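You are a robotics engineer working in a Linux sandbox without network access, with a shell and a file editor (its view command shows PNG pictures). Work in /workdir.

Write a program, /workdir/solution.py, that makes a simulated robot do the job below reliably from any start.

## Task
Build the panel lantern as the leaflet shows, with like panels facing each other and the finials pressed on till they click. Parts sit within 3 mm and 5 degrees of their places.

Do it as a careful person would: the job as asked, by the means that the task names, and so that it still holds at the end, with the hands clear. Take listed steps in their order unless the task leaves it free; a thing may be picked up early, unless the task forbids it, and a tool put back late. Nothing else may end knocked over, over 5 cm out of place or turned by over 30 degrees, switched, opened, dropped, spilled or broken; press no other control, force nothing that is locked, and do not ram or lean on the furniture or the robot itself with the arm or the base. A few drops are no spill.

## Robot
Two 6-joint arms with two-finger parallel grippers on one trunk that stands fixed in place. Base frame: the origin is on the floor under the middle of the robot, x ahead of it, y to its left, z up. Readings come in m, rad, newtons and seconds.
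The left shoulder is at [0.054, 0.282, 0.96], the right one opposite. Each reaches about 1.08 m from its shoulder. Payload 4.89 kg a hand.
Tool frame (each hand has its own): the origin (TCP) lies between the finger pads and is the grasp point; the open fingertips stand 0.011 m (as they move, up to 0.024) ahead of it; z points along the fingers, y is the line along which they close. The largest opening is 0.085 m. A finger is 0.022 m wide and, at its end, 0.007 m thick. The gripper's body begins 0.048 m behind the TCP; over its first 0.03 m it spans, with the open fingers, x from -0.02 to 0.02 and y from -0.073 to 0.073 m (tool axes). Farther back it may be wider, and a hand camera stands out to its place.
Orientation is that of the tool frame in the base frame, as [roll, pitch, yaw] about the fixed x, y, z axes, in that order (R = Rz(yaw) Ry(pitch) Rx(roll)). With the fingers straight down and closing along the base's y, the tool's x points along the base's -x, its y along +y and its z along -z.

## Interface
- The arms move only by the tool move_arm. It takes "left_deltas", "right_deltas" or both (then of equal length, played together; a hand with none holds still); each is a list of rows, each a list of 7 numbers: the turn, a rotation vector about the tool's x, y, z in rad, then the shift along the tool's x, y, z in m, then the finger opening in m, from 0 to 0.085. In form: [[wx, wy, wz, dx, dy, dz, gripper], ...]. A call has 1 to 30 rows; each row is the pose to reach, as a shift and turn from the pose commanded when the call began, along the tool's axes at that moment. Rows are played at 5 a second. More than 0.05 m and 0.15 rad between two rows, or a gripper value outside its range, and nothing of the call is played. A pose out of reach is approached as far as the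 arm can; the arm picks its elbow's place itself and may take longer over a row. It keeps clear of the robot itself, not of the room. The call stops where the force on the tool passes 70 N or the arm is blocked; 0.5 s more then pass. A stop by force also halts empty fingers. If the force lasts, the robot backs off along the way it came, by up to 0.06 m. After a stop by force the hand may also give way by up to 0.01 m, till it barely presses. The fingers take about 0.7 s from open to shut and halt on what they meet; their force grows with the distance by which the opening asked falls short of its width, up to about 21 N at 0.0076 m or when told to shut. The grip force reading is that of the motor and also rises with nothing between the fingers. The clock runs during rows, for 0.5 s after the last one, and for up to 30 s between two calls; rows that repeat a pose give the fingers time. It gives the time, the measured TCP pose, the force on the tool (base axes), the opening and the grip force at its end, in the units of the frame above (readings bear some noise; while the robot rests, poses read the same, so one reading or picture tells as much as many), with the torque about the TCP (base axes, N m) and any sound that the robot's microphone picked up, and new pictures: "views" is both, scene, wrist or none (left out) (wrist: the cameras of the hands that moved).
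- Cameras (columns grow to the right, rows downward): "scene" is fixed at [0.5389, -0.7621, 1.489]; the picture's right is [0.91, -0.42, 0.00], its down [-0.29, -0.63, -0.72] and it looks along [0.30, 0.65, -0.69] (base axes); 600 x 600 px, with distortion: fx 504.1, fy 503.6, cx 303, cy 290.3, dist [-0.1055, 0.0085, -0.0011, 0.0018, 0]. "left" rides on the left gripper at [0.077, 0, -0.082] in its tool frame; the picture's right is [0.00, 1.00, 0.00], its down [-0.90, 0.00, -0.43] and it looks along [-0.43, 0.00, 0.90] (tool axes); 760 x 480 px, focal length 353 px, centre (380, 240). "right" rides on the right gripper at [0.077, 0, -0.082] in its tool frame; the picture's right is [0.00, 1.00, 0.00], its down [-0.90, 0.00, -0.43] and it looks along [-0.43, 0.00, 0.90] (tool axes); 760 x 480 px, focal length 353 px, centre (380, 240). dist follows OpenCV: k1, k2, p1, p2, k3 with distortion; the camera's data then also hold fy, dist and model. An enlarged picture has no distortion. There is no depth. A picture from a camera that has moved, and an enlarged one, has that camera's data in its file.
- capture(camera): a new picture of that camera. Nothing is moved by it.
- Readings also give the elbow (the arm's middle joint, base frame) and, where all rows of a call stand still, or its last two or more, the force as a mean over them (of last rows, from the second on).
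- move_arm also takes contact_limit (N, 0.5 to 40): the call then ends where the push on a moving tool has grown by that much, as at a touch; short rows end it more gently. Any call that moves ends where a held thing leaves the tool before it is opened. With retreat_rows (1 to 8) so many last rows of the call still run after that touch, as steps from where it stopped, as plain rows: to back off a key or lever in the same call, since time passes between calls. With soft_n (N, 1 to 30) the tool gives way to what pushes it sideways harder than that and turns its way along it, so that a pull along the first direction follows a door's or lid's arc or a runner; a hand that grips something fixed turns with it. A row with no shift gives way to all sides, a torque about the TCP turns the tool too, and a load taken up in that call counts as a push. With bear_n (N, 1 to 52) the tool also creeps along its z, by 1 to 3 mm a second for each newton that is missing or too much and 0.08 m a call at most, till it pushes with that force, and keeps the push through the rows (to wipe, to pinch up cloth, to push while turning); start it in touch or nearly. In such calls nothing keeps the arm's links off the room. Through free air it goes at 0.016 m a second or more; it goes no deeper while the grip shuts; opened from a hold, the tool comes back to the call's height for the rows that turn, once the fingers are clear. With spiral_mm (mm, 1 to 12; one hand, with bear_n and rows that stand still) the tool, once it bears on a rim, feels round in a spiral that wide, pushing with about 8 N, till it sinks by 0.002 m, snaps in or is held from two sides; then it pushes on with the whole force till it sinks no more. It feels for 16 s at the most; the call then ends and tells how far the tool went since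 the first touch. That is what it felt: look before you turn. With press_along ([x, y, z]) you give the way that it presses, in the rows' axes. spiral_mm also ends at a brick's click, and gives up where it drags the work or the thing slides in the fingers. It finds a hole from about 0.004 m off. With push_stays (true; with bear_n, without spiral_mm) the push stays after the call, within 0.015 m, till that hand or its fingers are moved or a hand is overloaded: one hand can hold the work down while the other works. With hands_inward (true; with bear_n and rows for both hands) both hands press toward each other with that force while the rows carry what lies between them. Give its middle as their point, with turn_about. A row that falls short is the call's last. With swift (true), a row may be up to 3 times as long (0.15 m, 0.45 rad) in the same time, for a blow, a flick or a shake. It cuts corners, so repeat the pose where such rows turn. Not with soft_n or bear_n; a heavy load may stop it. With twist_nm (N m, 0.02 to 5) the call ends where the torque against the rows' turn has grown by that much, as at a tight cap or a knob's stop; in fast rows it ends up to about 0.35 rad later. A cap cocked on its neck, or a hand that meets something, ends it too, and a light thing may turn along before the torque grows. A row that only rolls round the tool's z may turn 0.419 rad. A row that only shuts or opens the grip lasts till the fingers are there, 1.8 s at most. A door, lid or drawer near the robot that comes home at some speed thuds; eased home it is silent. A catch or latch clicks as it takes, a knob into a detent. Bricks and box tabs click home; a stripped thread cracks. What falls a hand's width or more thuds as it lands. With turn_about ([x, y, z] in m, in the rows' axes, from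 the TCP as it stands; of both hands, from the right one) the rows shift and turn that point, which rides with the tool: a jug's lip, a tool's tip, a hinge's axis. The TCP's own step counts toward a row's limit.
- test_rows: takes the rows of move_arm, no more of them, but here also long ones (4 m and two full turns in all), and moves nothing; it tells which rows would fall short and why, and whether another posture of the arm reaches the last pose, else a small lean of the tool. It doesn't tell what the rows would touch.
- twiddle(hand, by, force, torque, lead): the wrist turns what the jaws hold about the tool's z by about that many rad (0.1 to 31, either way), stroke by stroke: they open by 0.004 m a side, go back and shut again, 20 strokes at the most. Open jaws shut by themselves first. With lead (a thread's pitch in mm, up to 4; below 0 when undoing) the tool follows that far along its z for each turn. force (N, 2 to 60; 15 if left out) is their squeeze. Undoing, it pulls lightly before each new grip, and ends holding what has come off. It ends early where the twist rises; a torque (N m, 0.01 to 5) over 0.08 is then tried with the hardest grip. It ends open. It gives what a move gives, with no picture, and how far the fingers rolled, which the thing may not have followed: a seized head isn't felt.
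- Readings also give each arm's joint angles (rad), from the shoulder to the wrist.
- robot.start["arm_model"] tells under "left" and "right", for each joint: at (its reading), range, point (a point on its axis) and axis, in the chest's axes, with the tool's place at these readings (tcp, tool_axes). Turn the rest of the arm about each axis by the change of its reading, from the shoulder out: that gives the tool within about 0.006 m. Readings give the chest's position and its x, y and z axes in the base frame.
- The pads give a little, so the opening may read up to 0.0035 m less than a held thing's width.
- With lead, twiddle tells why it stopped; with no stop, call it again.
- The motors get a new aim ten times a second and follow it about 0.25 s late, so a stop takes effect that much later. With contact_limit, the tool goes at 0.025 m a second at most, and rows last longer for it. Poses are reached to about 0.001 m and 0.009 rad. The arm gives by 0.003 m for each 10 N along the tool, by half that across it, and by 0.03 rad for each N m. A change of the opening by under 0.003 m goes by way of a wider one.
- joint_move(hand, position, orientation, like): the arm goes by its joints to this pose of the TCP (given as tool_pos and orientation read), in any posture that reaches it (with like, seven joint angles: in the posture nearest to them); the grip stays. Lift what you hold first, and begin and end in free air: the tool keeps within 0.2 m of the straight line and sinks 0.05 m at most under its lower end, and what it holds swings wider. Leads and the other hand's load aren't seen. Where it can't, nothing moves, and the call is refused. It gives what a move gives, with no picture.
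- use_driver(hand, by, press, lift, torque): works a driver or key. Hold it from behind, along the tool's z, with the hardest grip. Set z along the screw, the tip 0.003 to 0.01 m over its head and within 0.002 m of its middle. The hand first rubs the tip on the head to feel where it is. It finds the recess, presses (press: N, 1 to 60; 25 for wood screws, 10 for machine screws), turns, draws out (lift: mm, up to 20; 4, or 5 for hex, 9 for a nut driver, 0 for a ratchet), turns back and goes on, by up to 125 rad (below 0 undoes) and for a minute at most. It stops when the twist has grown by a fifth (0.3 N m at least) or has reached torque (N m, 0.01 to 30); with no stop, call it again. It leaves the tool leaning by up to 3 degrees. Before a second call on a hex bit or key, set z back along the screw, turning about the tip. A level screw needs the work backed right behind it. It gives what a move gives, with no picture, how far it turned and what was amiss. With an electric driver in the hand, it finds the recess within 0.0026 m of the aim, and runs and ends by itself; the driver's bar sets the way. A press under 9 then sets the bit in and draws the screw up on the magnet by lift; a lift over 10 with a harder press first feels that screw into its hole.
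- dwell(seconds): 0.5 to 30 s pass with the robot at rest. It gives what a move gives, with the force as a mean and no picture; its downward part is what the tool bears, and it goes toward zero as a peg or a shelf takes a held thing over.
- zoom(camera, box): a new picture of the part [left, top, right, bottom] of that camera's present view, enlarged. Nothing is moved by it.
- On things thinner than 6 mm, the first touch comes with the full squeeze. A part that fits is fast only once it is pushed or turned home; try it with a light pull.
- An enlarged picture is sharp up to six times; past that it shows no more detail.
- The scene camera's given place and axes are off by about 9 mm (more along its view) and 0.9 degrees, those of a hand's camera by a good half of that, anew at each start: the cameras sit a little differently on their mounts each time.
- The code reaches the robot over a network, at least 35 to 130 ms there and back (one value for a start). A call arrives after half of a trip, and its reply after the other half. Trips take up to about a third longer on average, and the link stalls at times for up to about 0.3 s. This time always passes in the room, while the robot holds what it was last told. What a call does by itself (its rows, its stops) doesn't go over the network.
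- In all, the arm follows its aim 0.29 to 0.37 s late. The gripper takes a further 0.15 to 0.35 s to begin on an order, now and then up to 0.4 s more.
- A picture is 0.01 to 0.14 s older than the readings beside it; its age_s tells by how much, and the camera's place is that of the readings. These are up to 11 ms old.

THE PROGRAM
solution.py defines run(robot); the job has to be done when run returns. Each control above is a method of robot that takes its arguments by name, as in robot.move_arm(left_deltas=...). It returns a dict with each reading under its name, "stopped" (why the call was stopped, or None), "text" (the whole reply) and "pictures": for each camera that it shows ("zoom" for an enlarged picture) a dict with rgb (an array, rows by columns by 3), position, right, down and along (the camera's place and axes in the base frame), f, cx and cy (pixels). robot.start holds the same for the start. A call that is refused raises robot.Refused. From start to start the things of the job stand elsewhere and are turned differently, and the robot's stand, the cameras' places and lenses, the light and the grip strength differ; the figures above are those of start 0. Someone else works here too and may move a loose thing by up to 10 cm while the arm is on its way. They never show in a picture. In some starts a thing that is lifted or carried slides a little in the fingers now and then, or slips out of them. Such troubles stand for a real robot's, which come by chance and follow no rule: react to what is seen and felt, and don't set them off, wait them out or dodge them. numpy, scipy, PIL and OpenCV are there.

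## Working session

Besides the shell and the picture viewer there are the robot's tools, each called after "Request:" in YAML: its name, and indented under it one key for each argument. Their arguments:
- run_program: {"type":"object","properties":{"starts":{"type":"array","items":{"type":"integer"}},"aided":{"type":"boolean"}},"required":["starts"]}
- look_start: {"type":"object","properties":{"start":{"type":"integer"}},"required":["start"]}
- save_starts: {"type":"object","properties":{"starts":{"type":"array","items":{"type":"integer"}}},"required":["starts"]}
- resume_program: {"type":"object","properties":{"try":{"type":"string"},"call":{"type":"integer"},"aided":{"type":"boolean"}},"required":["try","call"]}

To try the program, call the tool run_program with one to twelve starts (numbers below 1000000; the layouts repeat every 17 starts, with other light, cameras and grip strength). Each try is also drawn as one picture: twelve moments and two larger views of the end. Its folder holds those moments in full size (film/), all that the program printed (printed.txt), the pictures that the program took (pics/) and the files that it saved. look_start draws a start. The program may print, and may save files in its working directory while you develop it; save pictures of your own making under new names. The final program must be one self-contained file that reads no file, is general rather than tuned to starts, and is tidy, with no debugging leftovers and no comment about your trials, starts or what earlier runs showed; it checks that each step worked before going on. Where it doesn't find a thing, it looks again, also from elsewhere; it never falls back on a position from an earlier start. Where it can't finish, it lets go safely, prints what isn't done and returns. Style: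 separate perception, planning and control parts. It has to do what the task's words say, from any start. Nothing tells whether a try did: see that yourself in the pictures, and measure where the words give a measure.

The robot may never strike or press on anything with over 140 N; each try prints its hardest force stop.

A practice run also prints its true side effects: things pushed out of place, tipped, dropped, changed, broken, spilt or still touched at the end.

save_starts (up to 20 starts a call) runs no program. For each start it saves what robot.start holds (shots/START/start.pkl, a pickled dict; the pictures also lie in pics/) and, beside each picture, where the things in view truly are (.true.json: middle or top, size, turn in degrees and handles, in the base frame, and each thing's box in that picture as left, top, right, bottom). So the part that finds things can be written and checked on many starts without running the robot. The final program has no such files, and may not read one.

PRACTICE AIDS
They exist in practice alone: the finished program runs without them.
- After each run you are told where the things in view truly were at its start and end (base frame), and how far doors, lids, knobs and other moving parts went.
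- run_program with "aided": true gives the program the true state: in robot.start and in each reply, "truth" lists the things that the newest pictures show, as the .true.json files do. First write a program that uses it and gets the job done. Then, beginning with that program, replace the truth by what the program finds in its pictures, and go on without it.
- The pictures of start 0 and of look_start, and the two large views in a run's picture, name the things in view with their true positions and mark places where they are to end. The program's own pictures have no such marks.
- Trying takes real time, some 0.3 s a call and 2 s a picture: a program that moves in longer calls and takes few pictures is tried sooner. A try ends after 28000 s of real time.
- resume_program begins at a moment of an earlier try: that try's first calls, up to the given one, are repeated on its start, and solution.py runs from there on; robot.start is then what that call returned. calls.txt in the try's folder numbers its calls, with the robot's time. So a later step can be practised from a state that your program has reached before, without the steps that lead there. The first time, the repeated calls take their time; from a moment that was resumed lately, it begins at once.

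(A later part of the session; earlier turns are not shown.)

Request:
run_program:
  starts: [323,340,357,317,334,351,312,313,314,315,316,318]
  aided: true

```text
start 323: the program ran to its end; ended at 1314 s after 514 calls; force stops 0; side effects: none; picture: runs/034_start323/film.png
truly, at the start (base frame, m): battery candle middle [0.705, 0.177, 0.767], turned 114.0 degrees; opal chimney middle [0.707, -0.474, 0.765], turned 162.0 degrees; grooved post middle [0.769, 0.3, 0.835], turned -90.0 degrees; grooved post middle [0.834, 0.3, 0.835], turned -90.0 degrees; grooved post middle [0.899, 0.3, 0.835], turned -90.0 degrees; grooved post middle [0.964, 0.3, 0.835], turned -90.0 degrees; fabric panel middle [0.9, 0.19, 0.811], turned -90.0 degrees; fabric panel middle [0.768, 0.19, 0.812], turned -90.0 degrees; fabric panel middle [0.965, 0.19, 0.811], turned -90.0 degrees; fabric panel middle [0.835, 0.19, 0.811], turned -90.0 degrees; crown frame middle [0.914, -0.2, 0.769], turned -90.0 degrees; opal diffuser middle [0.895, -0.451, 0.76], turned 117.0 degrees; finial middle [0.728, -0.346, 0.764], turned -95.0 degrees; finial middle [0.766, -0.036, 0.764], turned 123.0 degrees; finial middle [0.841, -0.338, 0.764], turned 104.0 degrees; finial middle [0.91, -0.319, 0.764], turned -122.0 degrees
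truly, at the end (base frame, m): battery candle middle [0.919, 0.0, 0.799], turned 118.0 degrees; grooved post middle [0.977, -0.058, 0.839], turned -90.0 degrees; grooved post middle [0.977, 0.057, 0.839], turned -90.0 degrees; grooved post middle [0.861, -0.058, 0.839], turned -90.0 degrees; grooved post middle [0.861, 0.058, 0.839], turned -90.0 degrees; fabric panel middle [0.977, 0.0, 0.837], turned -90.0 degrees; fabric panel middle [0.919, -0.058, 0.837], turned -180.0 degrees; fabric panel middle [0.861, 0.0, 0.837], turned -90.0 degrees; fabric panel middle [0.919, 0.058, 0.837], turned 0.0 degrees; crown frame middle [0.918, -0.001, 0.903], turned -90.0 degrees; opal diffuser middle [0.918, -0.002, 0.915], turned -180.0 degrees; finial middle [0.861, 0.058, 0.921], turned -65.0 degrees; finial middle [0.977, 0.058, 0.921], turned 112.0 degrees; finial middle [0.977, -0.058, 0.921], turned -16.0 degrees; finial middle [0.861, -0.058, 0.921], turned -106.0 degrees
Trying again: the red panel slipped out of the fingers.
Trying again: the red panel cannot be taken straight to its place.
Trying again: the diffuser is not where it was.
Trying again: the finial has come loose again.
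The lantern is built.
t 1314 s, cpu 196 s, 144 views, 514 calls, 423 MB

start 340: the program ran to its end; ended at 952 s after 396 calls; force stops 0; side effects: none; picture: runs/034_start340/film.png
truly, at the start (base frame, m): battery candle middle [0.705, 0.177, 0.767], turned 114.0 degrees; opal chimney middle [0.707, -0.474, 0.765], turned 162.0 degrees; grooved post middle [0.769, 0.3, 0.835], turned -90.0 degrees; grooved post middle [0.834, 0.3, 0.835], turned -90.0 degrees; grooved post middle [0.899, 0.3, 0.835], turned -90.0 degrees; grooved post middle [0.964, 0.3, 0.835], turned -90.0 degrees; fabric panel middle [0.9, 0.19, 0.811], turned -90.0 degrees; fabric panel middle [0.768, 0.19, 0.812], turned -90.0 degrees; fabric panel middle [0.965, 0.19, 0.811], turned -90.0 degrees; fabric panel middle [0.835, 0.19, 0.811], turned -90.0 degrees; crown frame middle [0.914, -0.2, 0.769], turned -90.0 degrees; opal diffuser middle [0.895, -0.451, 0.76], turned 117.0 degrees; finial middle [0.728, -0.346, 0.764], turned -95.0 degrees; finial middle [0.766, -0.036, 0.764], turned 123.0 degrees; finial middle [0.841, -0.338, 0.764], turned 104.0 degrees; finial middle [0.91, -0.319, 0.764], turned -122.0 degrees
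truly, at the end (base frame, m): battery candle middle [0.919, 0.0, 0.799], turned 120.0 degrees; grooved post middle [0.977, -0.058, 0.839], turned -91.0 degrees; grooved post middle [0.977, 0.057, 0.839], turned -89.0 degrees; grooved post middle [0.861, -0.058, 0.839], turned -90.0 degrees; grooved post middle [0.861, 0.058, 0.839], turned -90.0 degrees; fabric panel middle [0.977, 0.0, 0.837], turned -90.0 degrees; fabric panel middle [0.918, -0.058, 0.837], turned -180.0 degrees; fabric panel middle [0.861, 0.0, 0.837], turned -90.0 degrees; fabric panel middle [0.919, 0.058, 0.837], turned 0.0 degrees; crown frame middle [0.919, 0.0, 0.903], turned -90.0 degrees; opal diffuser middle [0.918, -0.001, 0.915], turned 180.0 degrees; finial middle [0.861, 0.058, 0.921], turned -80.0 degrees; finial middle [0.977, 0.057, 0.921], turned 139.0 degrees; finial middle [0.977, -0.058, 0.921], turned 149.0 degrees; finial middle [0.861, -0.058, 0.921], turned -107.0 degrees
The lantern is built.
t 952 s, cpu 154 s, 111 views, 396 calls, 423 MB

start 357: the program ran to its end; ended at 1015 s after 397 calls; force stops 0; side effects: none; picture: runs/034_start357/film.png
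truly, at the start (base frame, m): battery candle middle [0.705, 0.177, 0.767], turned 114.0 degrees; opal chimney middle [0.707, -0.474, 0.765], turned 162.0 degrees; grooved post middle [0.769, 0.3, 0.835], turned -90.0 degrees; grooved post middle [0.834, 0.3, 0.835], turned -90.0 degrees; grooved post middle [0.899, 0.3, 0.835], turned -90.0 degrees; grooved post middle [0.964, 0.3, 0.835], turned -90.0 degrees; fabric panel middle [0.9, 0.19, 0.811], turned -90.0 degrees; fabric panel middle [0.768, 0.19, 0.812], turned -90.0 degrees; fabric panel middle [0.965, 0.19, 0.811], turned -90.0 degrees; fabric panel middle [0.835, 0.19, 0.811], turned -90.0 degrees; crown frame middle [0.914, -0.2, 0.769], turned -90.0 degrees; opal diffuser middle [0.895, -0.451, 0.76], turned 117.0 degrees; finial middle [0.728, -0.346, 0.764], turned -95.0 degrees; finial middle [0.766, -0.036, 0.764], turned 123.0 degrees; finial middle [0.841, -0.338, 0.764], turned 104.0 degrees; finial middle [0.91, -0.319, 0.764], turned -122.0 degrees
truly, at the end (base frame, m): battery candle middle [0.919, 0.0, 0.799], turned 118.0 degrees; grooved post middle [0.977, -0.058, 0.839], turned -91.0 degrees; grooved post middle [0.977, 0.057, 0.839], turned -90.0 degrees; grooved post middle [0.861, -0.058, 0.839], turned -91.0 degrees; grooved post middle [0.861, 0.058, 0.839], turned -91.0 degrees; fabric panel middle [0.977, 0.0, 0.837], turned -90.0 degrees; fabric panel middle [0.918, -0.058, 0.837], turned -180.0 degrees; fabric panel middle [0.861, 0.0, 0.837], turned -90.0 degrees; fabric panel middle [0.92, 0.057, 0.837], turned 0.0 degrees; crown frame middle [0.919, -0.001, 0.903], turned -90.0 degrees; opal diffuser middle [0.918, -0.001, 0.915], turned 180.0 degrees; finial middle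 [0.861, 0.058, 0.921], turned -80.0 degrees; finial middle [0.977, 0.057, 0.921], turned 139.0 degrees; finial middle [0.861, -0.058, 0.921], turned 119.0 degrees; finial middle [0.977, -0.058, 0.921], turned 132.0 degrees
The lantern is built.
t 1015 s, cpu 154 s, 112 views, 397 calls, 423 MB

start 317: the program ran to its end; ended at 1018 s after 433 calls; force stops 0; side effects: none; picture: runs/034_start317/film.png
truly, at the start (base frame, m): battery candle middle [0.728, 0.165, 0.773], turned 179.0 degrees; opal chimney middle [0.783, -0.402, 0.789], turned 144.0 degrees; grooved post middle [0.769, 0.3, 0.835], turned -90.0 degrees; grooved post middle [0.834, 0.3, 0.835], turned -90.0 degrees; grooved post middle [0.899, 0.3, 0.835], turned -90.0 degrees; grooved post middle [0.964, 0.3, 0.835], turned -90.0 degrees; fabric panel middle [0.9, 0.19, 0.811], turned -90.0 degrees; fabric panel middle [0.768, 0.19, 0.811], turned -90.0 degrees; fabric panel middle [0.965, 0.19, 0.811], turned -90.0 degrees; fabric panel middle [0.835, 0.19, 0.811], turned -90.0 degrees; crown frame middle [0.914, -0.2, 0.769], turned -90.0 degrees; opal diffuser middle [0.953, -0.424, 0.763], turned -20.0 degrees; finial middle [0.687, -0.198, 0.752], turned 103.0 degrees; finial middle [0.792, -0.182, 0.764], turned -22.0 degrees; finial middle [0.701, -0.124, 0.752], turned 104.0 degrees; finial middle [0.729, -0.041, 0.764], turned -91.0 degrees
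truly, at the end (base frame, m): battery candle middle [0.918, 0.001, 0.799], turned 162.0 degrees; grooved post middle [0.977, -0.058, 0.839], turned -91.0 degrees; grooved post middle [0.977, 0.058, 0.839], turned -90.0 degrees; grooved post middle [0.861, -0.058, 0.839], turned -90.0 degrees; grooved post middle [0.861, 0.058, 0.839], turned -90.0 degrees; fabric panel middle [0.977, 0.0, 0.837], turned -90.0 degrees; fabric panel middle [0.919, -0.058, 0.837], turned -180.0 degrees; fabric panel middle [0.861, 0.0, 0.837], turned -90.0 degrees; fabric panel middle [0.92, 0.059, 0.837], turned 0.0 degrees; crown frame middle [0.919, 0.0, 0.903], turned -90.0 degrees; opal diffuser middle [0.919, 0.0, 0.915], turned 1.0 degrees; finial middle [0.861, -0.058, 0.921], turned 104.0 degrees; finial middle [0.977, -0.058, 0.921], turned 19.0 degrees; finial middle [0.861, 0.058, 0.921], turned 105.0 degrees; finial middle [0.977, 0.058, 0.921], turned -135.0 degrees
Trying again: the chimney is not where it was.
The lantern is built.
t 1018 s, cpu 172 s, 120 views, 433 calls, 418 MB

start 334: the program ran to its end; ended at 1003 s after 410 calls; force stops 0; side effects: none; picture: runs/034_start334/film.png
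truly, at the start (base frame, m): battery candle middle [0.728, 0.165, 0.773], turned 179.0 degrees; opal chimney middle [0.783, -0.402, 0.789], turned 144.0 degrees; grooved post middle [0.769, 0.3, 0.835], turned -90.0 degrees; grooved post middle [0.834, 0.3, 0.835], turned -90.0 degrees; grooved post middle [0.899, 0.3, 0.835], turned -90.0 degrees; grooved post middle [0.964, 0.3, 0.835], turned -90.0 degrees; fabric panel middle [0.9, 0.19, 0.811], turned -90.0 degrees; fabric panel middle [0.768, 0.19, 0.811], turned -90.0 degrees; fabric panel middle [0.965, 0.19, 0.811], turned -90.0 degrees; fabric panel middle [0.835, 0.19, 0.811], turned -90.0 degrees; crown frame middle [0.914, -0.2, 0.769], turned -90.0 degrees; opal diffuser middle [0.953, -0.425, 0.763], turned -20.0 degrees; finial middle [0.687, -0.198, 0.752], turned 103.0 degrees; finial middle [0.792, -0.182, 0.764], turned -22.0 degrees; finial middle [0.701, -0.124, 0.752], turned 104.0 degrees; finial middle [0.729, -0.041, 0.764], turned -91.0 degrees
truly, at the end (base frame, m): battery candle middle [0.918, -0.001, 0.799], turned 178.0 degrees; grooved post middle [0.977, -0.058, 0.839], turned -91.0 degrees; grooved post middle [0.977, 0.058, 0.839], turned -90.0 degrees; grooved post middle [0.861, -0.058, 0.839], turned -90.0 degrees; grooved post middle [0.861, 0.058, 0.839], turned -90.0 degrees; fabric panel middle [0.977, 0.0, 0.837], turned -90.0 degrees; fabric panel middle [0.92, -0.058, 0.837], turned 180.0 degrees; fabric panel middle [0.862, 0.001, 0.837], turned -90.0 degrees; fabric panel middle [0.92, 0.058, 0.837], turned 0.0 degrees; crown frame middle [0.919, 0.0, 0.903], turned -90.0 degrees; opal diffuser middle [0.918, 0.001, 0.915], turned 0.0 degrees; finial middle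 [0.861, -0.058, 0.921], turned 118.0 degrees; finial middle [0.977, -0.058, 0.921], turned 22.0 degrees; finial middle [0.861, 0.058, 0.921], turned 103.0 degrees; finial middle [0.977, 0.057, 0.921], turned -76.0 degrees
The lantern is built.
t 1003 s, cpu 164 s, 114 views, 410 calls, 418 MB

start 351: the program ran to its end; ended at 1045 s after 415 calls; force stops 0; side effects: none; picture: runs/034_start351/film.png
truly, at the start (base frame, m): battery candle middle [0.728, 0.165, 0.773], turned 179.0 degrees; opal chimney middle [0.783, -0.402, 0.789], turned 144.0 degrees; grooved post middle [0.769, 0.3, 0.835], turned -90.0 degrees; grooved post middle [0.834, 0.3, 0.835], turned -90.0 degrees; grooved post middle [0.899, 0.3, 0.835], turned -90.0 degrees; grooved post middle [0.964, 0.3, 0.835], turned -90.0 degrees; fabric panel middle [0.9, 0.19, 0.811], turned -90.0 degrees; fabric panel middle [0.768, 0.19, 0.811], turned -90.0 degrees; fabric panel middle [0.965, 0.19, 0.811], turned -90.0 degrees; fabric panel middle [0.835, 0.19, 0.811], turned -90.0 degrees; crown frame middle [0.914, -0.2, 0.769], turned -90.0 degrees; opal diffuser middle [0.953, -0.425, 0.763], turned -20.0 degrees; finial middle [0.687, -0.198, 0.752], turned 103.0 degrees; finial middle [0.792, -0.182, 0.764], turned -22.0 degrees; finial middle [0.701, -0.124, 0.752], turned 104.0 degrees; finial middle [0.729, -0.041, 0.764], turned -91.0 degrees
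truly, at the end (base frame, m): battery candle middle [0.918, 0.0, 0.799], turned 163.0 degrees; grooved post middle [0.977, -0.059, 0.839], turned -91.0 degrees; grooved post middle [0.977, 0.057, 0.839], turned -90.0 degrees; grooved post middle [0.861, -0.058, 0.839], turned -91.0 degrees; grooved post middle [0.861, 0.058, 0.839], turned -89.0 degrees; fabric panel middle [0.977, -0.001, 0.837], turned -90.0 degrees; fabric panel middle [0.919, -0.059, 0.837], turned 180.0 degrees; fabric panel middle [0.861, 0.0, 0.837], turned -90.0 degrees; fabric panel middle [0.919, 0.058, 0.837], turned 0.0 degrees; crown frame middle [0.919, 0.0, 0.903], turned -90.0 degrees; opal diffuser middle [0.919, 0.0, 0.915], turned 0.0 degrees; finial middle [0.861, -0.058, 0.921], turned 104.0 degrees; finial middle [0.977, -0.059, 0.921], turned 22.0 degrees; finial middle [0.861, 0.058, 0.921], turned 104.0 degrees; finial middle [0.977, 0.057, 0.921], turned -136.0 degrees
Trying again: the diffuser is not where it was.
The lantern is built.
t 1045 s, cpu 171 s, 121 views, 415 calls, 417 MB

start 312: the program ran to its end; ended at 1419 s after 587 calls; force stops 0; side effects: none; picture: runs/034_start312/film.png
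truly, at the start (base frame, m): battery candle middle [0.658, -0.192, 0.768], turned -166.0 degrees; opal chimney middle [0.726, -0.088, 0.789], turned 40.0 degrees; grooved post middle [0.719, 0.3, 0.835], turned -90.0 degrees; grooved post middle [0.784, 0.3, 0.835], turned -90.0 degrees; grooved post middle [0.849, 0.3, 0.835], turned -90.0 degrees; grooved post middle [0.914, 0.3, 0.835], turned -90.0 degrees; fabric panel middle [0.85, 0.19, 0.811], turned -90.0 degrees; fabric panel middle [0.718, 0.19, 0.811], turned -90.0 degrees; fabric panel middle [0.915, 0.19, 0.811], turned -90.0 degrees; fabric panel middle [0.785, 0.19, 0.811], turned -90.0 degrees; crown frame middle [0.864, -0.2, 0.769], turned -90.0 degrees; opal diffuser middle [0.851, -0.4, 0.765], turned -122.0 degrees; finial middle [0.656, -0.339, 0.752], turned -51.0 degrees; finial middle [0.708, 0.108, 0.764], turned -55.0 degrees; finial middle [0.73, 0.038, 0.764], turned -4.0 degrees; finial middle [0.676, -0.437, 0.752], turned -32.0 degrees
truly, at the end (base frame, m): battery candle middle [0.869, 0.0, 0.799], turned 120.0 degrees; opal chimney middle [0.869, 0.0, 0.815], turned 42.0 degrees; grooved post middle [0.811, -0.058, 0.839], turned 179.0 degrees; grooved post middle [0.927, 0.057, 0.839], turned 0.0 degrees; grooved post middle [0.927, -0.058, 0.839], turned 0.0 degrees; grooved post middle [0.811, 0.058, 0.839], turned -90.0 degrees; fabric panel middle [0.927, 0.0, 0.837], turned -90.0 degrees; fabric panel middle [0.869, -0.058, 0.837], turned 180.0 degrees; fabric panel middle [0.811, 0.0, 0.837], turned -90.0 degrees; fabric panel middle [0.869, 0.058, 0.837], turned 0.0 degrees; crown frame middle [0.869, 0.0, 0.903], turned -90.0 degrees; opal diffuser middle [0.869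, 0.0, 0.916], turned -90.0 degrees; finial middle [0.927, -0.058, 0.921], turned -49.0 degrees; finial middle [0.811, 0.058, 0.921], turned 8.0 degrees; finial middle [0.927, 0.057, 0.921], turned 43.0 degrees; finial middle [0.811, -0.058, 0.921], turned -47.0 degrees
Trying again: the candle slipped out of the fingers.
Trying again: the chimney slipped out of the fingers.
Trying again: the post slipped out of the fingers.
Trying again: the blue panel slipped out of the fingers.
Trying again: the blue panel cannot be taken straight to its place.
Trying again: the diffuser slipped out of the fingers.
Trying again: the finial slipped out of the fingers.
The lantern is built.
t 1419 s, cpu 265 s, 169 views, 582 calls, 396 MB

start 313: the program ran to its end; ended at 1878 s after 579 calls; force stops 0; side effects: none; picture: runs/034_start313/film.png
truly, at the start (base frame, m): battery candle middle [0.642, 0.234, 0.761], turned -120.0 degrees; opal chimney middle [0.724, -0.141, 0.789], turned 12.0 degrees; grooved post middle [0.719, 0.3, 0.835], turned -90.0 degrees; grooved post middle [0.784, 0.3, 0.835], turned -90.0 degrees; grooved post middle [0.849, 0.3, 0.835], turned -90.0 degrees; grooved post middle [0.914, 0.3, 0.835], turned -90.0 degrees; fabric panel middle [0.85, 0.19, 0.811], turned -90.0 degrees; fabric panel middle [0.718, 0.19, 0.812], turned -90.0 degrees; fabric panel middle [0.915, 0.19, 0.811], turned -90.0 degrees; fabric panel middle [0.785, 0.19, 0.811], turned -90.0 degrees; crown frame middle [0.864, -0.2, 0.769], turned -90.0 degrees; opal diffuser middle [0.894, -0.446, 0.761], turned -113.0 degrees; finial middle [1.007, -0.107, 0.752], turned 124.0 degrees; finial middle [0.638, -0.082, 0.752], turned -67.0 degrees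; finial middle [0.718, 0.027, 0.764], turned 107.0 degrees; finial middle [0.646, -0.031, 0.752], turned -24.0 degrees
truly, at the end (base frame, m): battery candle middle [0.83, 0.021, 0.799], turned -149.0 degrees; opal chimney middle [0.724, -0.141, 0.789], turned 12.0 degrees; grooved post middle [0.719, 0.3, 0.835], turned -90.0 degrees; grooved post middle [0.784, 0.3, 0.835], turned -90.0 degrees; grooved post middle [0.849, 0.3, 0.835], turned -90.0 degrees; grooved post middle [0.914, 0.3, 0.835], turned -90.0 degrees; fabric panel middle [0.85, 0.19, 0.811], turned -90.0 degrees; fabric panel middle [0.718, 0.19, 0.811], turned -90.0 degrees; fabric panel middle [0.915, 0.19, 0.811], turned -90.0 degrees; fabric panel middle [0.785, 0.19, 0.811], turned -90.0 degrees; crown frame middle [0.864, -0.2, 0.769], turned -90.0 degrees; opal diffuser middle [0.894, -0.446, 0.761], turned -113.0 degrees; finial middle [1.007, -0.107, 0.752], turned 124.0 degrees; finial middle [0.638, -0.082, 0.752], turned -67.0 degrees; finial middle [0.718, 0.027, 0.764], turned 107.0 degrees; finial middle [0.646, -0.031, 0.752], turned -24.0 degrees
Trying again: the candle slipped out of the fingers.
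Trying again: the candle is not where it was.
Trying again: the candle is not where it was.
 (*low, *(low + share * size))])
  File "solution.py", line 1532, in call
    return control(**arguments)
  File "solution.py", line 2200, in zoom
    if _tm.time()-_T0>_CAP: raise RuntimeError('dev time cap')
                            ^^^^^^^^^^^^^^^^^^^^^^^^^^^^^^^^^^
RuntimeError: dev time cap

t 1878 s, cpu 840 s, 273 views, 578 calls, 405 MB

start 314: the program ran to its end; ended at 567 s after 220 calls; force stops 0; side effects: none; picture: runs/034_start314/film.png
truly, at the start (base frame, m): battery candle middle [0.701, 0.187, 0.773], turned -128.0 degrees; opal chimney middle [0.679, -0.003, 0.789], turned 25.0 degrees; grooved post middle [0.719, 0.4, 0.835], turned -90.0 degrees; grooved post middle [0.784, 0.4, 0.835], turned -90.0 degrees; grooved post middle [0.849, 0.4, 0.835], turned -90.0 degrees; grooved post middle [0.914, 0.4, 0.835], turned -90.0 degrees; fabric panel middle [0.85, 0.29, 0.811], turned -90.0 degrees; fabric panel middle [0.718, 0.29, 0.811], turned -90.0 degrees; fabric panel middle [0.915, 0.29, 0.811], turned -90.0 degrees; fabric panel middle [0.785, 0.29, 0.811], turned -90.0 degrees; crown frame middle [0.864, -0.1, 0.769], turned -90.0 degrees; opal diffuser middle [0.727, -0.282, 0.765], turned -94.0 degrees; finial middle [0.976, 0.043, 0.752], turned -51.0 degrees; finial middle [0.742, 0.015, 0.764], turned 149.0 degrees; finial middle [0.877, -0.203, 0.764], turned 123.0 degrees; finial middle [0.854, -0.306, 0.764], turned 28.0 degrees
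truly, at the end (base frame, m): battery candle middle [0.869, 0.1, 0.799], turned -158.0 degrees; opal chimney middle [0.869, 0.099, 0.815], turned 39.0 degrees; grooved post middle [0.927, 0.042, 0.839], turned -90.0 degrees; grooved post middle [1.023, 0.071, 0.749], turned -165.0 degrees; grooved post middle [0.927, 0.157, 0.839], turned -90.0 degrees; grooved post middle [0.811, 0.041, 0.839], turned -90.0 degrees; fabric panel middle [0.85, 0.29, 0.811], turned -90.0 degrees; fabric panel middle [0.718, 0.29, 0.812], turned -90.0 degrees; fabric panel middle [0.915, 0.29, 0.811], turned -90.0 degrees; fabric panel middle [0.785, 0.29, 0.811], turned -90.0 degrees; crown frame middle [0.864, -0.1, 0.769], turned -90.0 degrees; opal diffuser middle [0.727, -0.282, 0.765], turned -94.0 degrees; finial middle [0.734, 0.1, 0.764], turned -80.0 degrees; finial middle [0.742, 0.015, 0.764], turned 149.0 degrees; finial middle [0.877, -0.203, 0.764], turned 123.0 degrees; finial middle [0.854, -0.306, 0.764], turned 28.0 degrees
Trying again: the chimney slipped out of the fingers.
Trying again: the post slipped out of the fingers.
Trying again: the post cannot be taken straight to its place.
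Trying again: the post cannot be taken straight to its place.
Trying again: the post cannot be taken straight to its place.
Trying again: the post cannot be taken straight to its place.
Trying again: the post cannot be taken straight to its place.
Trying again: the post cannot be taken straight to its place.
Trying again: the post cannot be taken straight to its place.
Trying again: the post cannot be taken straight to its place.
Giving up: the post could not be fitted.
Not done: post, blue panel, blue panel, red panel, red panel, crown, diffuser, finial, finial, finial, finial.
t 567 s, cpu 147 s, 73 views, 218 calls, 379 MB

start 315: the program ran to its end; ended at 1908 s after 585 calls; force stops 0; side effects: none; picture: runs/034_start315/film.png
truly, at the start (base frame, m): battery candle middle [0.64, 0.196, 0.761], turned -70.0 degrees; opal chimney middle [0.735, -0.205, 0.789], turned 87.0 degrees; grooved post middle [0.719, 0.2, 0.835], turned -90.0 degrees; grooved post middle [0.784, 0.2, 0.835], turned -90.0 degrees; grooved post middle [0.849, 0.2, 0.835], turned -90.0 degrees; grooved post middle [0.914, 0.2, 0.835], turned -90.0 degrees; fabric panel middle [0.85, 0.09, 0.811], turned -90.0 degrees; fabric panel middle [0.718, 0.09, 0.812], turned -90.0 degrees; fabric panel middle [0.915, 0.09, 0.811], turned -90.0 degrees; fabric panel middle [0.785, 0.09, 0.811], turned -90.0 degrees; crown frame middle [0.864, -0.3, 0.769], turned -90.0 degrees; opal diffuser middle [0.937, -0.514, 0.765], turned -46.0 degrees; finial middle [0.653, -0.167, 0.75], turned 93.0 degrees; finial middle [0.765, -0.542, 0.752], turned -90.0 degrees; finial middle [0.728, -0.044, 0.764], turned 47.0 degrees; finial middle [0.732, -0.122, 0.764], turned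 51.0 degrees
truly, at the end (base frame, m): battery candle middle [0.721, 0.233, 0.767], turned 78.0 degrees; opal chimney middle [0.735, -0.205, 0.789], turned 87.0 degrees; grooved post middle [0.719, 0.2, 0.835], turned -90.0 degrees; grooved post middle [0.784, 0.2, 0.835], turned -90.0 degrees; grooved post middle [0.849, 0.2, 0.835], turned -90.0 degrees; grooved post middle [0.914, 0.2, 0.835], turned -90.0 degrees; fabric panel middle [0.85, 0.09, 0.811], turned -90.0 degrees; fabric panel middle [0.718, 0.09, 0.811], turned -90.0 degrees; fabric panel middle [0.915, 0.09, 0.811], turned -90.0 degrees; fabric panel middle [0.785, 0.09, 0.811], turned -90.0 degrees; crown frame middle [0.864, -0.3, 0.769], turned -90.0 degrees; opal diffuser middle [0.937, -0.514, 0.765], turned -46.0 degrees; finial middle [0.653, -0.167, 0.75], turned 93.0 degrees; finial middle [0.765, -0.542, 0.752], turned -90.0 degrees; finial middle [0.728, -0.044, 0.764], turned 47.0 degrees; finial middle [0.732, -0.122, 0.764], turned 51.0 degrees
Trying again: the candle slipped out of the fingers.
Trying again: the candle is not where it was.
Trying again: the candle is not where it was.
Trying again: no candle is to be found.
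 (*low, *(low + share * size))])
  File "solution.py", line 1532, in call
    return control(**arguments)
  File "solution.py", line 2200, in zoom
    if _tm.time()-_T0>_CAP: raise RuntimeError('dev time cap')
                            ^^^^^^^^^^^^^^^^^^^^^^^^^^^^^^^^^^
RuntimeError: dev time cap

t 1907 s, cpu 791 s, 272 views, 584 calls, 396 MB

start 316: the program ran to its end; ended at 1349 s after 538 calls; force stops 0; side effects: none; picture: runs/034_start316/film.png
truly, at the start (base frame, m): battery candle middle [0.679, -0.248, 0.773], turned -93.0 degrees; opal chimney middle [0.643, -0.184, 0.783], turned 84.0 degrees; grooved post middle [0.719, 0.3, 0.835], turned -90.0 degrees; grooved post middle [0.784, 0.3, 0.835], turned -90.0 degrees; grooved post middle [0.849, 0.3, 0.835], turned -90.0 degrees; grooved post middle [0.914, 0.3, 0.835], turned -90.0 degrees; fabric panel middle [0.85, 0.19, 0.811], turned -90.0 degrees; fabric panel middle [0.718, 0.19, 0.811], turned -90.0 degrees; fabric panel middle [0.915, 0.19, 0.811], turned -90.0 degrees; fabric panel middle [0.785, 0.19, 0.811], turned -90.0 degrees; crown frame middle [0.864, -0.2, 0.769], turned -90.0 degrees; opal diffuser middle [0.864, -0.444, 0.761], turned -124.0 degrees; finial middle [0.624, 0.039, 0.752], turned -138.0 degrees; finial middle [0.744, -0.282, 0.764], turned -43.0 degrees; finial middle [0.703, -0.107, 0.764], turned 33.0 degrees; finial middle [0.956, -0.313, 0.764], turned -151.0 degrees
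truly, at the end (base frame, m): grooved post middle [0.927, -0.058, 0.839], turned -1.0 degrees; grooved post middle [0.927, 0.057, 0.839], turned -89.0 degrees; grooved post middle [0.811, -0.058, 0.839], turned 180.0 degrees; grooved post middle [0.811, 0.058, 0.839], turned -90.0 degrees; fabric panel middle [0.811, 0.0, 0.837], turned -90.0 degrees; fabric panel middle [0.868, -0.058, 0.837], turned 180.0 degrees; fabric panel middle [0.927, 0.0, 0.837], turned -90.0 degrees; fabric panel middle [0.87, 0.057, 0.837], turned 0.0 degrees; crown frame middle [0.868, -0.001, 0.903], turned -90.0 degrees; opal diffuser middle [0.869, 0.0, 0.916], turned -90.0 degrees; finial middle [0.927, 0.057, 0.921], turned -93.0 degrees; finial middle [0.927, -0.058, 0.921], turned 91.0 degrees; finial middle [0.811, 0.058, 0.921], turned 3.0 degrees; finial middle [0.811, -0.058, 0.921], turned -153.0 degrees
Trying again: the candle slipped out of the fingers.
Trying again: the candle is not where it was.
Trying again: the post slipped out of the fingers.
Trying again: the blue panel does not sit in its place.
Trying again: the blue panel slipped out of the fingers.
Trying again: the finial is not where it was.
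Trying again: the finial slipped out of the fingers.
The lantern is built.
t 1349 s, cpu 244 s, 163 views, 534 calls, 420 MB

start 318: the program ran to its end; ended at 1938 s after 639 calls; force stops 0; side effects: ln chimney on the floor; picture: runs/034_start318/film.png
truly, at the start (base frame, m): battery candle middle [0.638, 0.03, 0.761], turned 67.0 degrees; opal chimney middle [0.646, -0.436, 0.766], turned -52.0 degrees; grooved post middle [0.719, 0.3, 0.835], turned -90.0 degrees; grooved post middle [0.784, 0.3, 0.835], turned -90.0 degrees; grooved post middle [0.849, 0.3, 0.835], turned -90.0 degrees; grooved post middle [0.914, 0.3, 0.835], turned -90.0 degrees; fabric panel middle [0.85, 0.19, 0.811], turned -90.0 degrees; fabric panel middle [0.718, 0.19, 0.812], turned -90.0 degrees; fabric panel middle [0.915, 0.19, 0.811], turned -90.0 degrees; fabric panel middle [0.785, 0.19, 0.811], turned -90.0 degrees; crown frame middle [0.864, -0.2, 0.769], turned -90.0 degrees; opal diffuser middle [0.878, -0.406, 0.765], turned -146.0 degrees; finial middle [0.733, -0.142, 0.764], turned 25.0 degrees; finial middle [0.813, 0.13, 0.764], turned -7.0 degrees; finial middle [0.641, -0.07, 0.752], turned 167.0 degrees; finial middle [0.655, -0.292, 0.75], turned -92.0 degrees
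truly, at the end (base frame, m): battery candle middle [0.869, 0.0, 0.799], turned 83.0 degrees; opal chimney middle [0.324, -0.574, 0.026], turned 50.0 degrees; grooved post middle [0.719, 0.3, 0.835], turned -90.0 degrees; grooved post middle [0.784, 0.3, 0.835], turned -90.0 degrees; grooved post middle [0.849, 0.3, 0.835], turned -90.0 degrees; grooved post middle [0.914, 0.3, 0.835], turned -90.0 degrees; fabric panel middle [0.85, 0.19, 0.811], turned -90.0 degrees; fabric panel middle [0.718, 0.19, 0.812], turned -90.0 degrees; fabric panel middle [0.915, 0.19, 0.811], turned -90.0 degrees; fabric panel middle [0.785, 0.19, 0.811], turned -90.0 degrees; crown frame middle [0.864, -0.2, 0.769], turned -90.0 degrees; opal diffuser middle [0.878, -0.406, 0.765], turned -146.0 degrees; finial middle [0.733, -0.142, 0.764], turned 25.0 degrees; finial middle [0.734, 0.0, 0.764], turned -156.0 degrees; finial middle [0.641, -0.07, 0.752], turned 167.0 degrees; finial middle [0.655, -0.292, 0.75], turned -92.0 degrees
Trying again: the chimney slipped out of the fingers.
Trying again: no chimney is to be found.
Trying again: no chimney is to be found.
Trying again: no chimney is to be found.
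 (*low, *(low + share * size))])
  File "solution.py", line 1532, in call
    return control(**arguments)
  File "solution.py", line 2200, in zoom
    if _tm.time()-_T0>_CAP: raise RuntimeError('dev time cap')
                            ^^^^^^^^^^^^^^^^^^^^^^^^^^^^^^^^^^
RuntimeError: dev time cap

t 1938 s, cpu 714 s, 283 views, 638 calls, 368 MB
```

```bash
cd /workdir/work; cp -r src src_034 2>/dev/null; ls; wc -l src/*; ls ../runs | tail -15
```

```text
ba1.py
base.py
big.py
build.py
cal.pkl
col1.py
d102.png
d103.png
d104.png
d106.png
d108.png
d109.png
d110.png
d111.png
d112.png
d114.png
d117.png
d118.png
data.py
dev.py
e10.py
e11.py
e12.py
e13.py
e14.py
e15.py
e16.py
e17.py
e8.py
e9.py
ed.py
ev.sh
kin.py
layouts.py
lg.sh
m.png
m0.png
m1.png
m2.png
mont.py
o1.txt
o2.txt
p1.txt
p2.txt
reach1.py
rec.py
sg.sh
sol.py
solution_032.py
src
src_019
src_021
src_027
src_030
src_032
src_034
src_v0
st.py
t_8.py
t_bias.py
t_bl.py
t_brown.py
t_brown2.py
t_c5.py
t_c6.py
t_c7.py
t_cal.py
t_col.py
t_det.py
t_dim.py
t_dr.py
t_dr2.py
t_edge.py
t_err.py
t_ev.py
t_far.py
t_far2.py
t_far3.py
t_far4.py
t_fin.py
t_gam.py
t_hunt.py
t_kf.py
t_kf2.py
t_l1.py
t_ln.py
t_ov.py
t_pk.py
t_plan.py
t_r0.py
t_rail.py
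t_sc.py
t_sl.py
t_sl2.py
t_slide.py
t_sp.py
t_sup.py
t_tent.py
t_w.py
t_w2.py
t_w3.py
t_way.py
t_x.py
viz.py
x_drop.py
x_flat.py
x_inj.py
x_rack.py
   157 src/a_geometry.py
   214 src/b_parts.py
   104 src/c1_robot.py
    55 src/c2_scene.py
   226 src/d1_views.py
   188 src/d2_survey.py
    76 src/d3_fallen.py
   363 src/e1_grasps.py
   125 src/e2_paths.py
   160 src/f1_arm.py
   204 src/f2_hands.py
   304 src/g_job.py
  2176 total
033_start309
033_start310
033_start311
034_start312
034_start313
034_start314
034_start315
034_start316
034_start317
034_start318
034_start323
034_start334
034_start340
034_start351
034_start357
```

```bash
cd /workdir/work; cat src/g_job.py
```

```text
# ======================================================================================
# The job
# ======================================================================================

LOOSE_PARTS = {DIFFUSER: 1, CHIMNEY: 1, CANDLE: 1, FINIAL: 4}  # large ones first: they hide small ones
OVERVIEWS = ((0.68, 0.27, 1.17), (0.6, 0.2, 1.3), (0.75, 0.4, 1.25))  # places of the left camera
CALIBRATION_VIEWS = ((-10, 0, 0.3), (35, 22, 0.27), (-30, 30, 0.4), (-75, 8, 0.29), (10, 35, 0.33), (-45, 5, 0.36))
TABLE_PATCHES = [(x, y) for x in (-0.15, 0.12) for y in (-0.42, -0.14, 0.14, 0.42)]
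TRIES = 8


class Job:
    def __init__(self, robot):
        self.scene = Scene()
        self.hands = Hands(robot, self.scene)
        self.failures = []  # the transfers that went wrong in the present step
        self.drags = 0  # how often a part has been dragged in it

    def survey(self):
        """Finds the board, calibrates the cameras on it and finds all parts."""
        scene, views = self.scene, self.find_board()
        scene.unexplored = carried(join(block((-0.3, 0.3), (-0.7, 0.7), (TABLE_LEVEL, 0.065)),
                                        block((0.2, 0.5), (-0.5, 0.5), (TABLE_LEVEL, 0.26))), scene.site)
        racked = join(*(part.boxes for part in scene.parts if part.shape not in (BASE, HOLDERS)))
        for plan in (CALIBRATION_VIEWS[:4], CALIBRATION_VIEWS[4:]):
            views += self.calibration_views(plan)
            poses = calibrate(views, scene.site, carried(racked, np.linalg.inv(scene.site)))
            if poses:
                break
        else:
            raise Mishap('the base is not seen well enough')
        scene.lay_out(poses[BASE])
        scene.lay_out(poses[BASE], rack_colours(views, scene))
        scene.parts.append(Part(CROWN, poses[CROWN]))
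        scene.parts += filter(None, [find_leaflet(views, scene)])
        for shape, count in LOOSE_PARTS.items():
            find_parts(shape, count, spots(shape, views, scene)[:count + 2], views, scene)
        for shape, count in LOOSE_PARTS.items():
            self.search(shape, count, scene.site[:3, 3], views)
        scene.unexplored = join()

    def find_board(self):
        axes = turn(EY, 8) @ FINGERS_DOWN
        views = []
        for x, y, z in OVERVIEWS:
            for side, arm in self.hands.arms.items():
                pose = moved(axes, (x, SIDES[side] * y - 0.05, z) - apply(axes, CAMERA_MOUNT[:3, 3]))
                if self.hands.travel(arm, pose):
                    views.append(self.hands.look(arm))
                    arm.camera.balance(views[-1].rgb)
            site = find_board(views[-2:])
            if site is not None:
                self.scene.lay_out(site)
                return views[-2:]
        raise Mishap('the board is not to be seen')

    def calibration_views(self, plan):
        views = []
        for side, arm in self.hands.arms.items():
            self.hands.park(self.hands.other(arm))
            for heading, tilt, distance in plan:
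                axes = turn(UP, SIDES[side] * heading) @ turn(EY, -tilt) @ FINGERS_DOWN
                pose = moved(axes, apply(self.scene.site, -0.04 * EY) - apply(axes @ CAMERA_MOUNT, distance * UP))
                if self.hands.travel(arm, pose):
                    views.append(self.hands.look(arm))
        return views

    def search(self, shape, count, near, views=()):
        """Looks over the table, from `near` outward, until so many loose parts of this shape are known."""
        scene, views, tried = self.scene, list(views), [np.full(3, np.inf)]
        patches = sorted(scene.floor(*np.transpose(TABLE_PATCHES)), key=lambda patch: np.linalg.norm(patch - near))
        for patch in [None if views else np.r_[near[:2], patches[0][2]], *patches]:
            if len(scene.loose(shape)) >= count:
                break
            region = None if patch is None else corners(box(patch, (0.2, 0.24, 0.02)))
            fresh = [] if patch is None else self.hands.views_of(region, 0.32, 2, enlarged=False, steepness=0.75)
            views += fresh
            for spot in spots(shape, views, scene)[:count + 1] if shape in BULK else ():
                if len(scene.loose(shape)) < count and np.linalg.norm(tried - spot, axis=1).min() > 0.015:
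                    tried.append(spot)
                    find_parts(shape, 1, [spot], self.close_views(shape, spot), scene)
            if fresh and len(scene.loose(shape)) < count:
                self.track_down(shape, patch + 0.05 * UP, fresh)

    def track_down(self, shape, near, views):
        """Adds a part to the scene that the views show near this point, however it lies."""
        scene = self.scene
        part, vote = hunt(shape, near, 0.09, views, scene)
        for _ in range(2):
            if vote < 0.06:
                return
            scene.parts.append(part)
            views = views[-3:] + self.hands.views_of(part.points, 0.26, 3, part)
            scene.parts.remove(part)
            part, vote = hunt(shape, part.middle, 0.03, views, scene)
            found = settle(part, views, scene)
            if found.score + 0.1 * vote > SURE + 0.02:
                scene.parts.append(Part(shape, found.pose, astray=True))
                return

    def close_views(self, shape, spot, subject=None):
        size = 1.3 * max(BULK[shape][1], shape.height)
        return self.hands.views_of(corners(box(spot + size / 2 * UP, np.full(3, size))), 0.2, 2, subject)

    def inspect(self, part):
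        """Takes a close look at a part. Returns whether it is there."""
        scene = self.scene
        floor = scene.floor(*apply(np.linalg.inv(scene.site), part.middle)[:2])
        if part.shape in BULK and part.points[:, 2].min() < floor[2] + 0.015:
            found = identify(part.shape, floor, self.close_views(part.shape, floor, part), scene.things(part))
            part.pose = found.pose if found.score > SURE else part.pose
            return found.score > SURE
        views = self.hands.views_of(part.points, 0.25, 2, part)
        heights = np.outer((0, 0.008, 0.016, 0.024, 0.032), UP)
        return refit(part, views, scene, 0.0012, 1.5, least=0.45, shifts=heights).score > 0.45

    def locate(self, part, poses):
        """Looks for a part at these poses, and returns whether it is at one of them. If it isn't, it is
        struck from the scene and searched for on the table."""
        near = part.middle
        for pose in poses:
            part.pose = pose
            if self.inspect(part):
                return True
        self.scene.parts.remove(part)
        self.search(part.shape, len(self.scene.loose(part.shape)) + 1, near)
        return False

    def sits(self, part, place, views):
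        """Whether the part is in its place. Where the views do not show that, a closer look decides."""
        expected = part.pose
        found = refit(part, views, self.scene, 0.001, 1.2, least=0.4, shifts=np.outer((0, 0.007), UP))
        return (found.score > 0.4 and place.holds(part)) or (self.locate(part, [expected]) and place.holds(part))

    def plan(self, part, places):
        """The best transfer to the first of the places that allows one. Grips that have failed count less."""
        obstacles = self.scene.obstacles(part)
        picks = plan_picks(part, obstacles)
        for pick in picks:
            pick.cost += 0.7 * sum(map(pick.resembles, self.failures))
        transfers = (transfer for place in places for transfer in plan_transfers(picks, place, obstacles)[:6])
        return next((transfer for transfer in transfers if has_route(transfer, obstacles)), None)

    def choose(self, seat):
        """The loose part that is best taken to the seat. One that is nearly in it comes first, and so does
        one that is astray, unless it has to wait till the others are out of its way."""
        def distance(part):
            return np.linalg.norm(part.middle - Part(seat.shape, seat.home).middle)

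        parts = sorted(self.scene.loose(seat.shape), key=distance)
        if len(parts) == 1 or distance(parts[0]) < 0.05:
            return parts[0]
        for part in parts:
            if part.astray and (distance(part) < 0.12 or plan_picks(part, self.scene.obstacles(part))):
                return part
        transfers = [transfer for part in parts if (transfer := self.plan(part, [seat]))]
        return min(transfers, key=lambda t: t.cost + distance(t.part)).part if transfers else parts[0]

    def carry_out(self, transfer):
        """Moves a part to its place, and returns whether it sits there."""
        hands, part, place = self.hands, transfer.part, transfer.place
        arm = hands.arms[transfer.side]
        origin, home = part.pose @ transfer.pick_turn, place.home @ transfer.place_turn
        try:
            hands.pick(transfer)
            hands.insert(transfer)
        except Mishap:
            self.failures.append(transfer)
            self.recover(transfer, origin, home)
            raise
        arm.let_go(transfer.how)
        if part.shape is FINIAL and place.posts and not arm.clicked:
            raise Mishap('the finial has come loose again')
        part.pose, part.astray, views = home, False, hands.both_views(part.points)
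        refit_supports(place.supports[:1], views, self.scene)
        return self.sits(part, place, views)

    def recover(self, transfer, origin, home):
        """Leaves the hand empty and clear after a mishap, and finds out where the part is."""
        arm, part, place = self.hands.arms[transfer.side], transfer.part, None
        if arm.load:
            back = Spot(part.shape, origin, max(transfer.lift - SLIDE - 0.01, 0.008))
            spots = free_spots(self.scene, part)
            place = self.hands.put_down(transfer, [back, *spots] if part.shape in BULK else [*spots, back])
        arm.let_go(transfer.how)
        if place:
            part.astray = part.astray and place is back
        poses = (place.home,) if place else (origin, home)
        self.locate(part, [pose for pose in poses if np.hypot(*(Part(part.shape, pose).middle - part.middle)[:2]) < 0.04])

    def set_aside(self, part):
        transfer = self.plan(part, free_spots(self.scene, part))
        if transfer:
            self.carry_out(transfer)
        return transfer is not None

    def drag_free(self, part):
        """Drags a part to where it can be taken. Returns whether there was a way to."""
        ways = list(itertools.islice(plan_drags(part, self.scene), 2 * self.drags + 2))
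        for side, touch, by in ways[2 * self.drags:] or ways:
            self.drags += 1
            if self.hands.drag(side, touch, by):
                part.pose = moved(part.pose, by)
                self.locate(part, [])
                return True
        return False

    def clear_the_way(self):
        """Fetches the finials that the finished lantern would put out of reach."""
        for part in self.scene.loose(FINIAL):
            picks = plan_picks(part, join(self.scene.obstacles(part), finished_lantern(self.scene)))
            if min((pick.cost for pick in picks), default=np.inf) > 2.5 and self.locate(part, [part.pose]):
                self.set_aside(part)

    def install(self, shape, number):
        """Makes one try at a step of the leaflet, or at what has to be done before it."""
        scene, seat = self.scene, Seat(self.scene, shape, number)
        if not scene.loose(shape):
            self.search(shape, 1, scene.site[:3, 3])
        if not scene.loose(shape):
            raise Mishap(f'no {shape.name} is to be found')
        part = self.choose(seat)
        if shape in BULK and not self.locate(part, [part.pose]):
            raise Mishap(f'the {shape.name} is not where it was')
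        if shape is FINIAL or not seat.holds(part):
            transfer = self.plan(part, [seat])
            if not transfer or (part.astray and transfer.style[0]):
                if self.make_room(part) or not transfer:
                    raise Mishap(f'the {shape.name} cannot be taken straight to its place')
            if not self.carry_out(transfer):
                raise Mishap(f'the {shape.name} does not sit in its place')
        scene.built[shape, number] = part

    def make_room(self, part):
        """Sets a part aside, or else the nearest loose part that can be. Returns whether there was one."""
        def distance(other):
            return np.linalg.norm(other.middle - part.middle)

        others = [other for shape in HANDLING for other in self.scene.loose(shape)
                  if other is part or other.astray or shape in BULK]
        near = sorted((other for other in others if distance(other) < 0.15), key=distance)
        return any(self.set_aside(other) or ((other.astray or other is part) and self.drag_free(other))
                   for other in near)

    def review_frame(self):
        """Looks over the open lantern, and takes back the steps whose parts are found elsewhere."""
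        scene = self.scene
        views = self.hands.views_of(apply(scene.base.pose, corners(box(0.07 * UP, np.full(3, 0.14)))), 0.28, 2)
        refit_supports([scene.base], views, scene)
        for step, part in list(scene.built.items()):
            if fit(part.shape, part.pose, views, scene.things(part), 0.001, 1.2).refuted:
                count = len(scene.loose(part.shape))
                del scene.built[step]
                if not self.locate(part, [part.pose]) and len(scene.loose(part.shape)) == count:
                    scene.parts.append(part)
                    scene.built[step] = part

    def review_top(self):
        """Looks over the top of the lantern, and takes back the steps whose parts have been put out of place."""
        scene, crown = self.scene, self.scene.built[CROWN, 0]
        views = self.hands.views_of(np.vstack([crown.points, crown.points + 0.025 * UP]), 0.24, 2, crown)
        refit_supports([crown], views, scene)
        for step, part in list(scene.built.items()):
            if part.shape in (DIFFUSER, FINIAL):
                del scene.built[step]
                if self.sits(part, Seat(scene, *step), views):
                    scene.built[step] = part

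    def assemble(self):
        """Takes the steps that are not done yet, in their order."""
        built, tries = self.scene.built, dict.fromkeys(BUILD_ORDER, 0)
        while step := next((step for step in BUILD_ORDER if step not in built), None):
            tries[step] += 1
            if tries[step] > TRIES:
                raise Mishap(f'the {step[0].name} could not be fitted')
            try:
                self.install(*step)
                self.failures, self.drags = [], 0
            except Mishap as mishap:
                print(f'Trying again: {mishap}.')
                if built and (CROWN, 0) not in built:
                    self.review_frame()

    def build(self):
        self.survey()
        with contextlib.suppress(Mishap):
            self.clear_the_way()
        for _ in range(2):
            if len(self.scene.built) < len(BUILD_ORDER):
                self.assemble()
                self.review_top()


def run(robot):
    job = Job(robot)
    try:
        job.build()
    except Mishap as mishap:
        print(f'Giving up: {mishap}.')
    for arm in job.hands.arms.values():
        with contextlib.suppress(Mishap):
            job.hands.park(arm)
    missing = [shape.name for shape, number in BUILD_ORDER if (shape, number) not in job.scene.built]
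    print(f'Not done: {", ".join(missing)}.' if missing else 'The lantern is built.')
```

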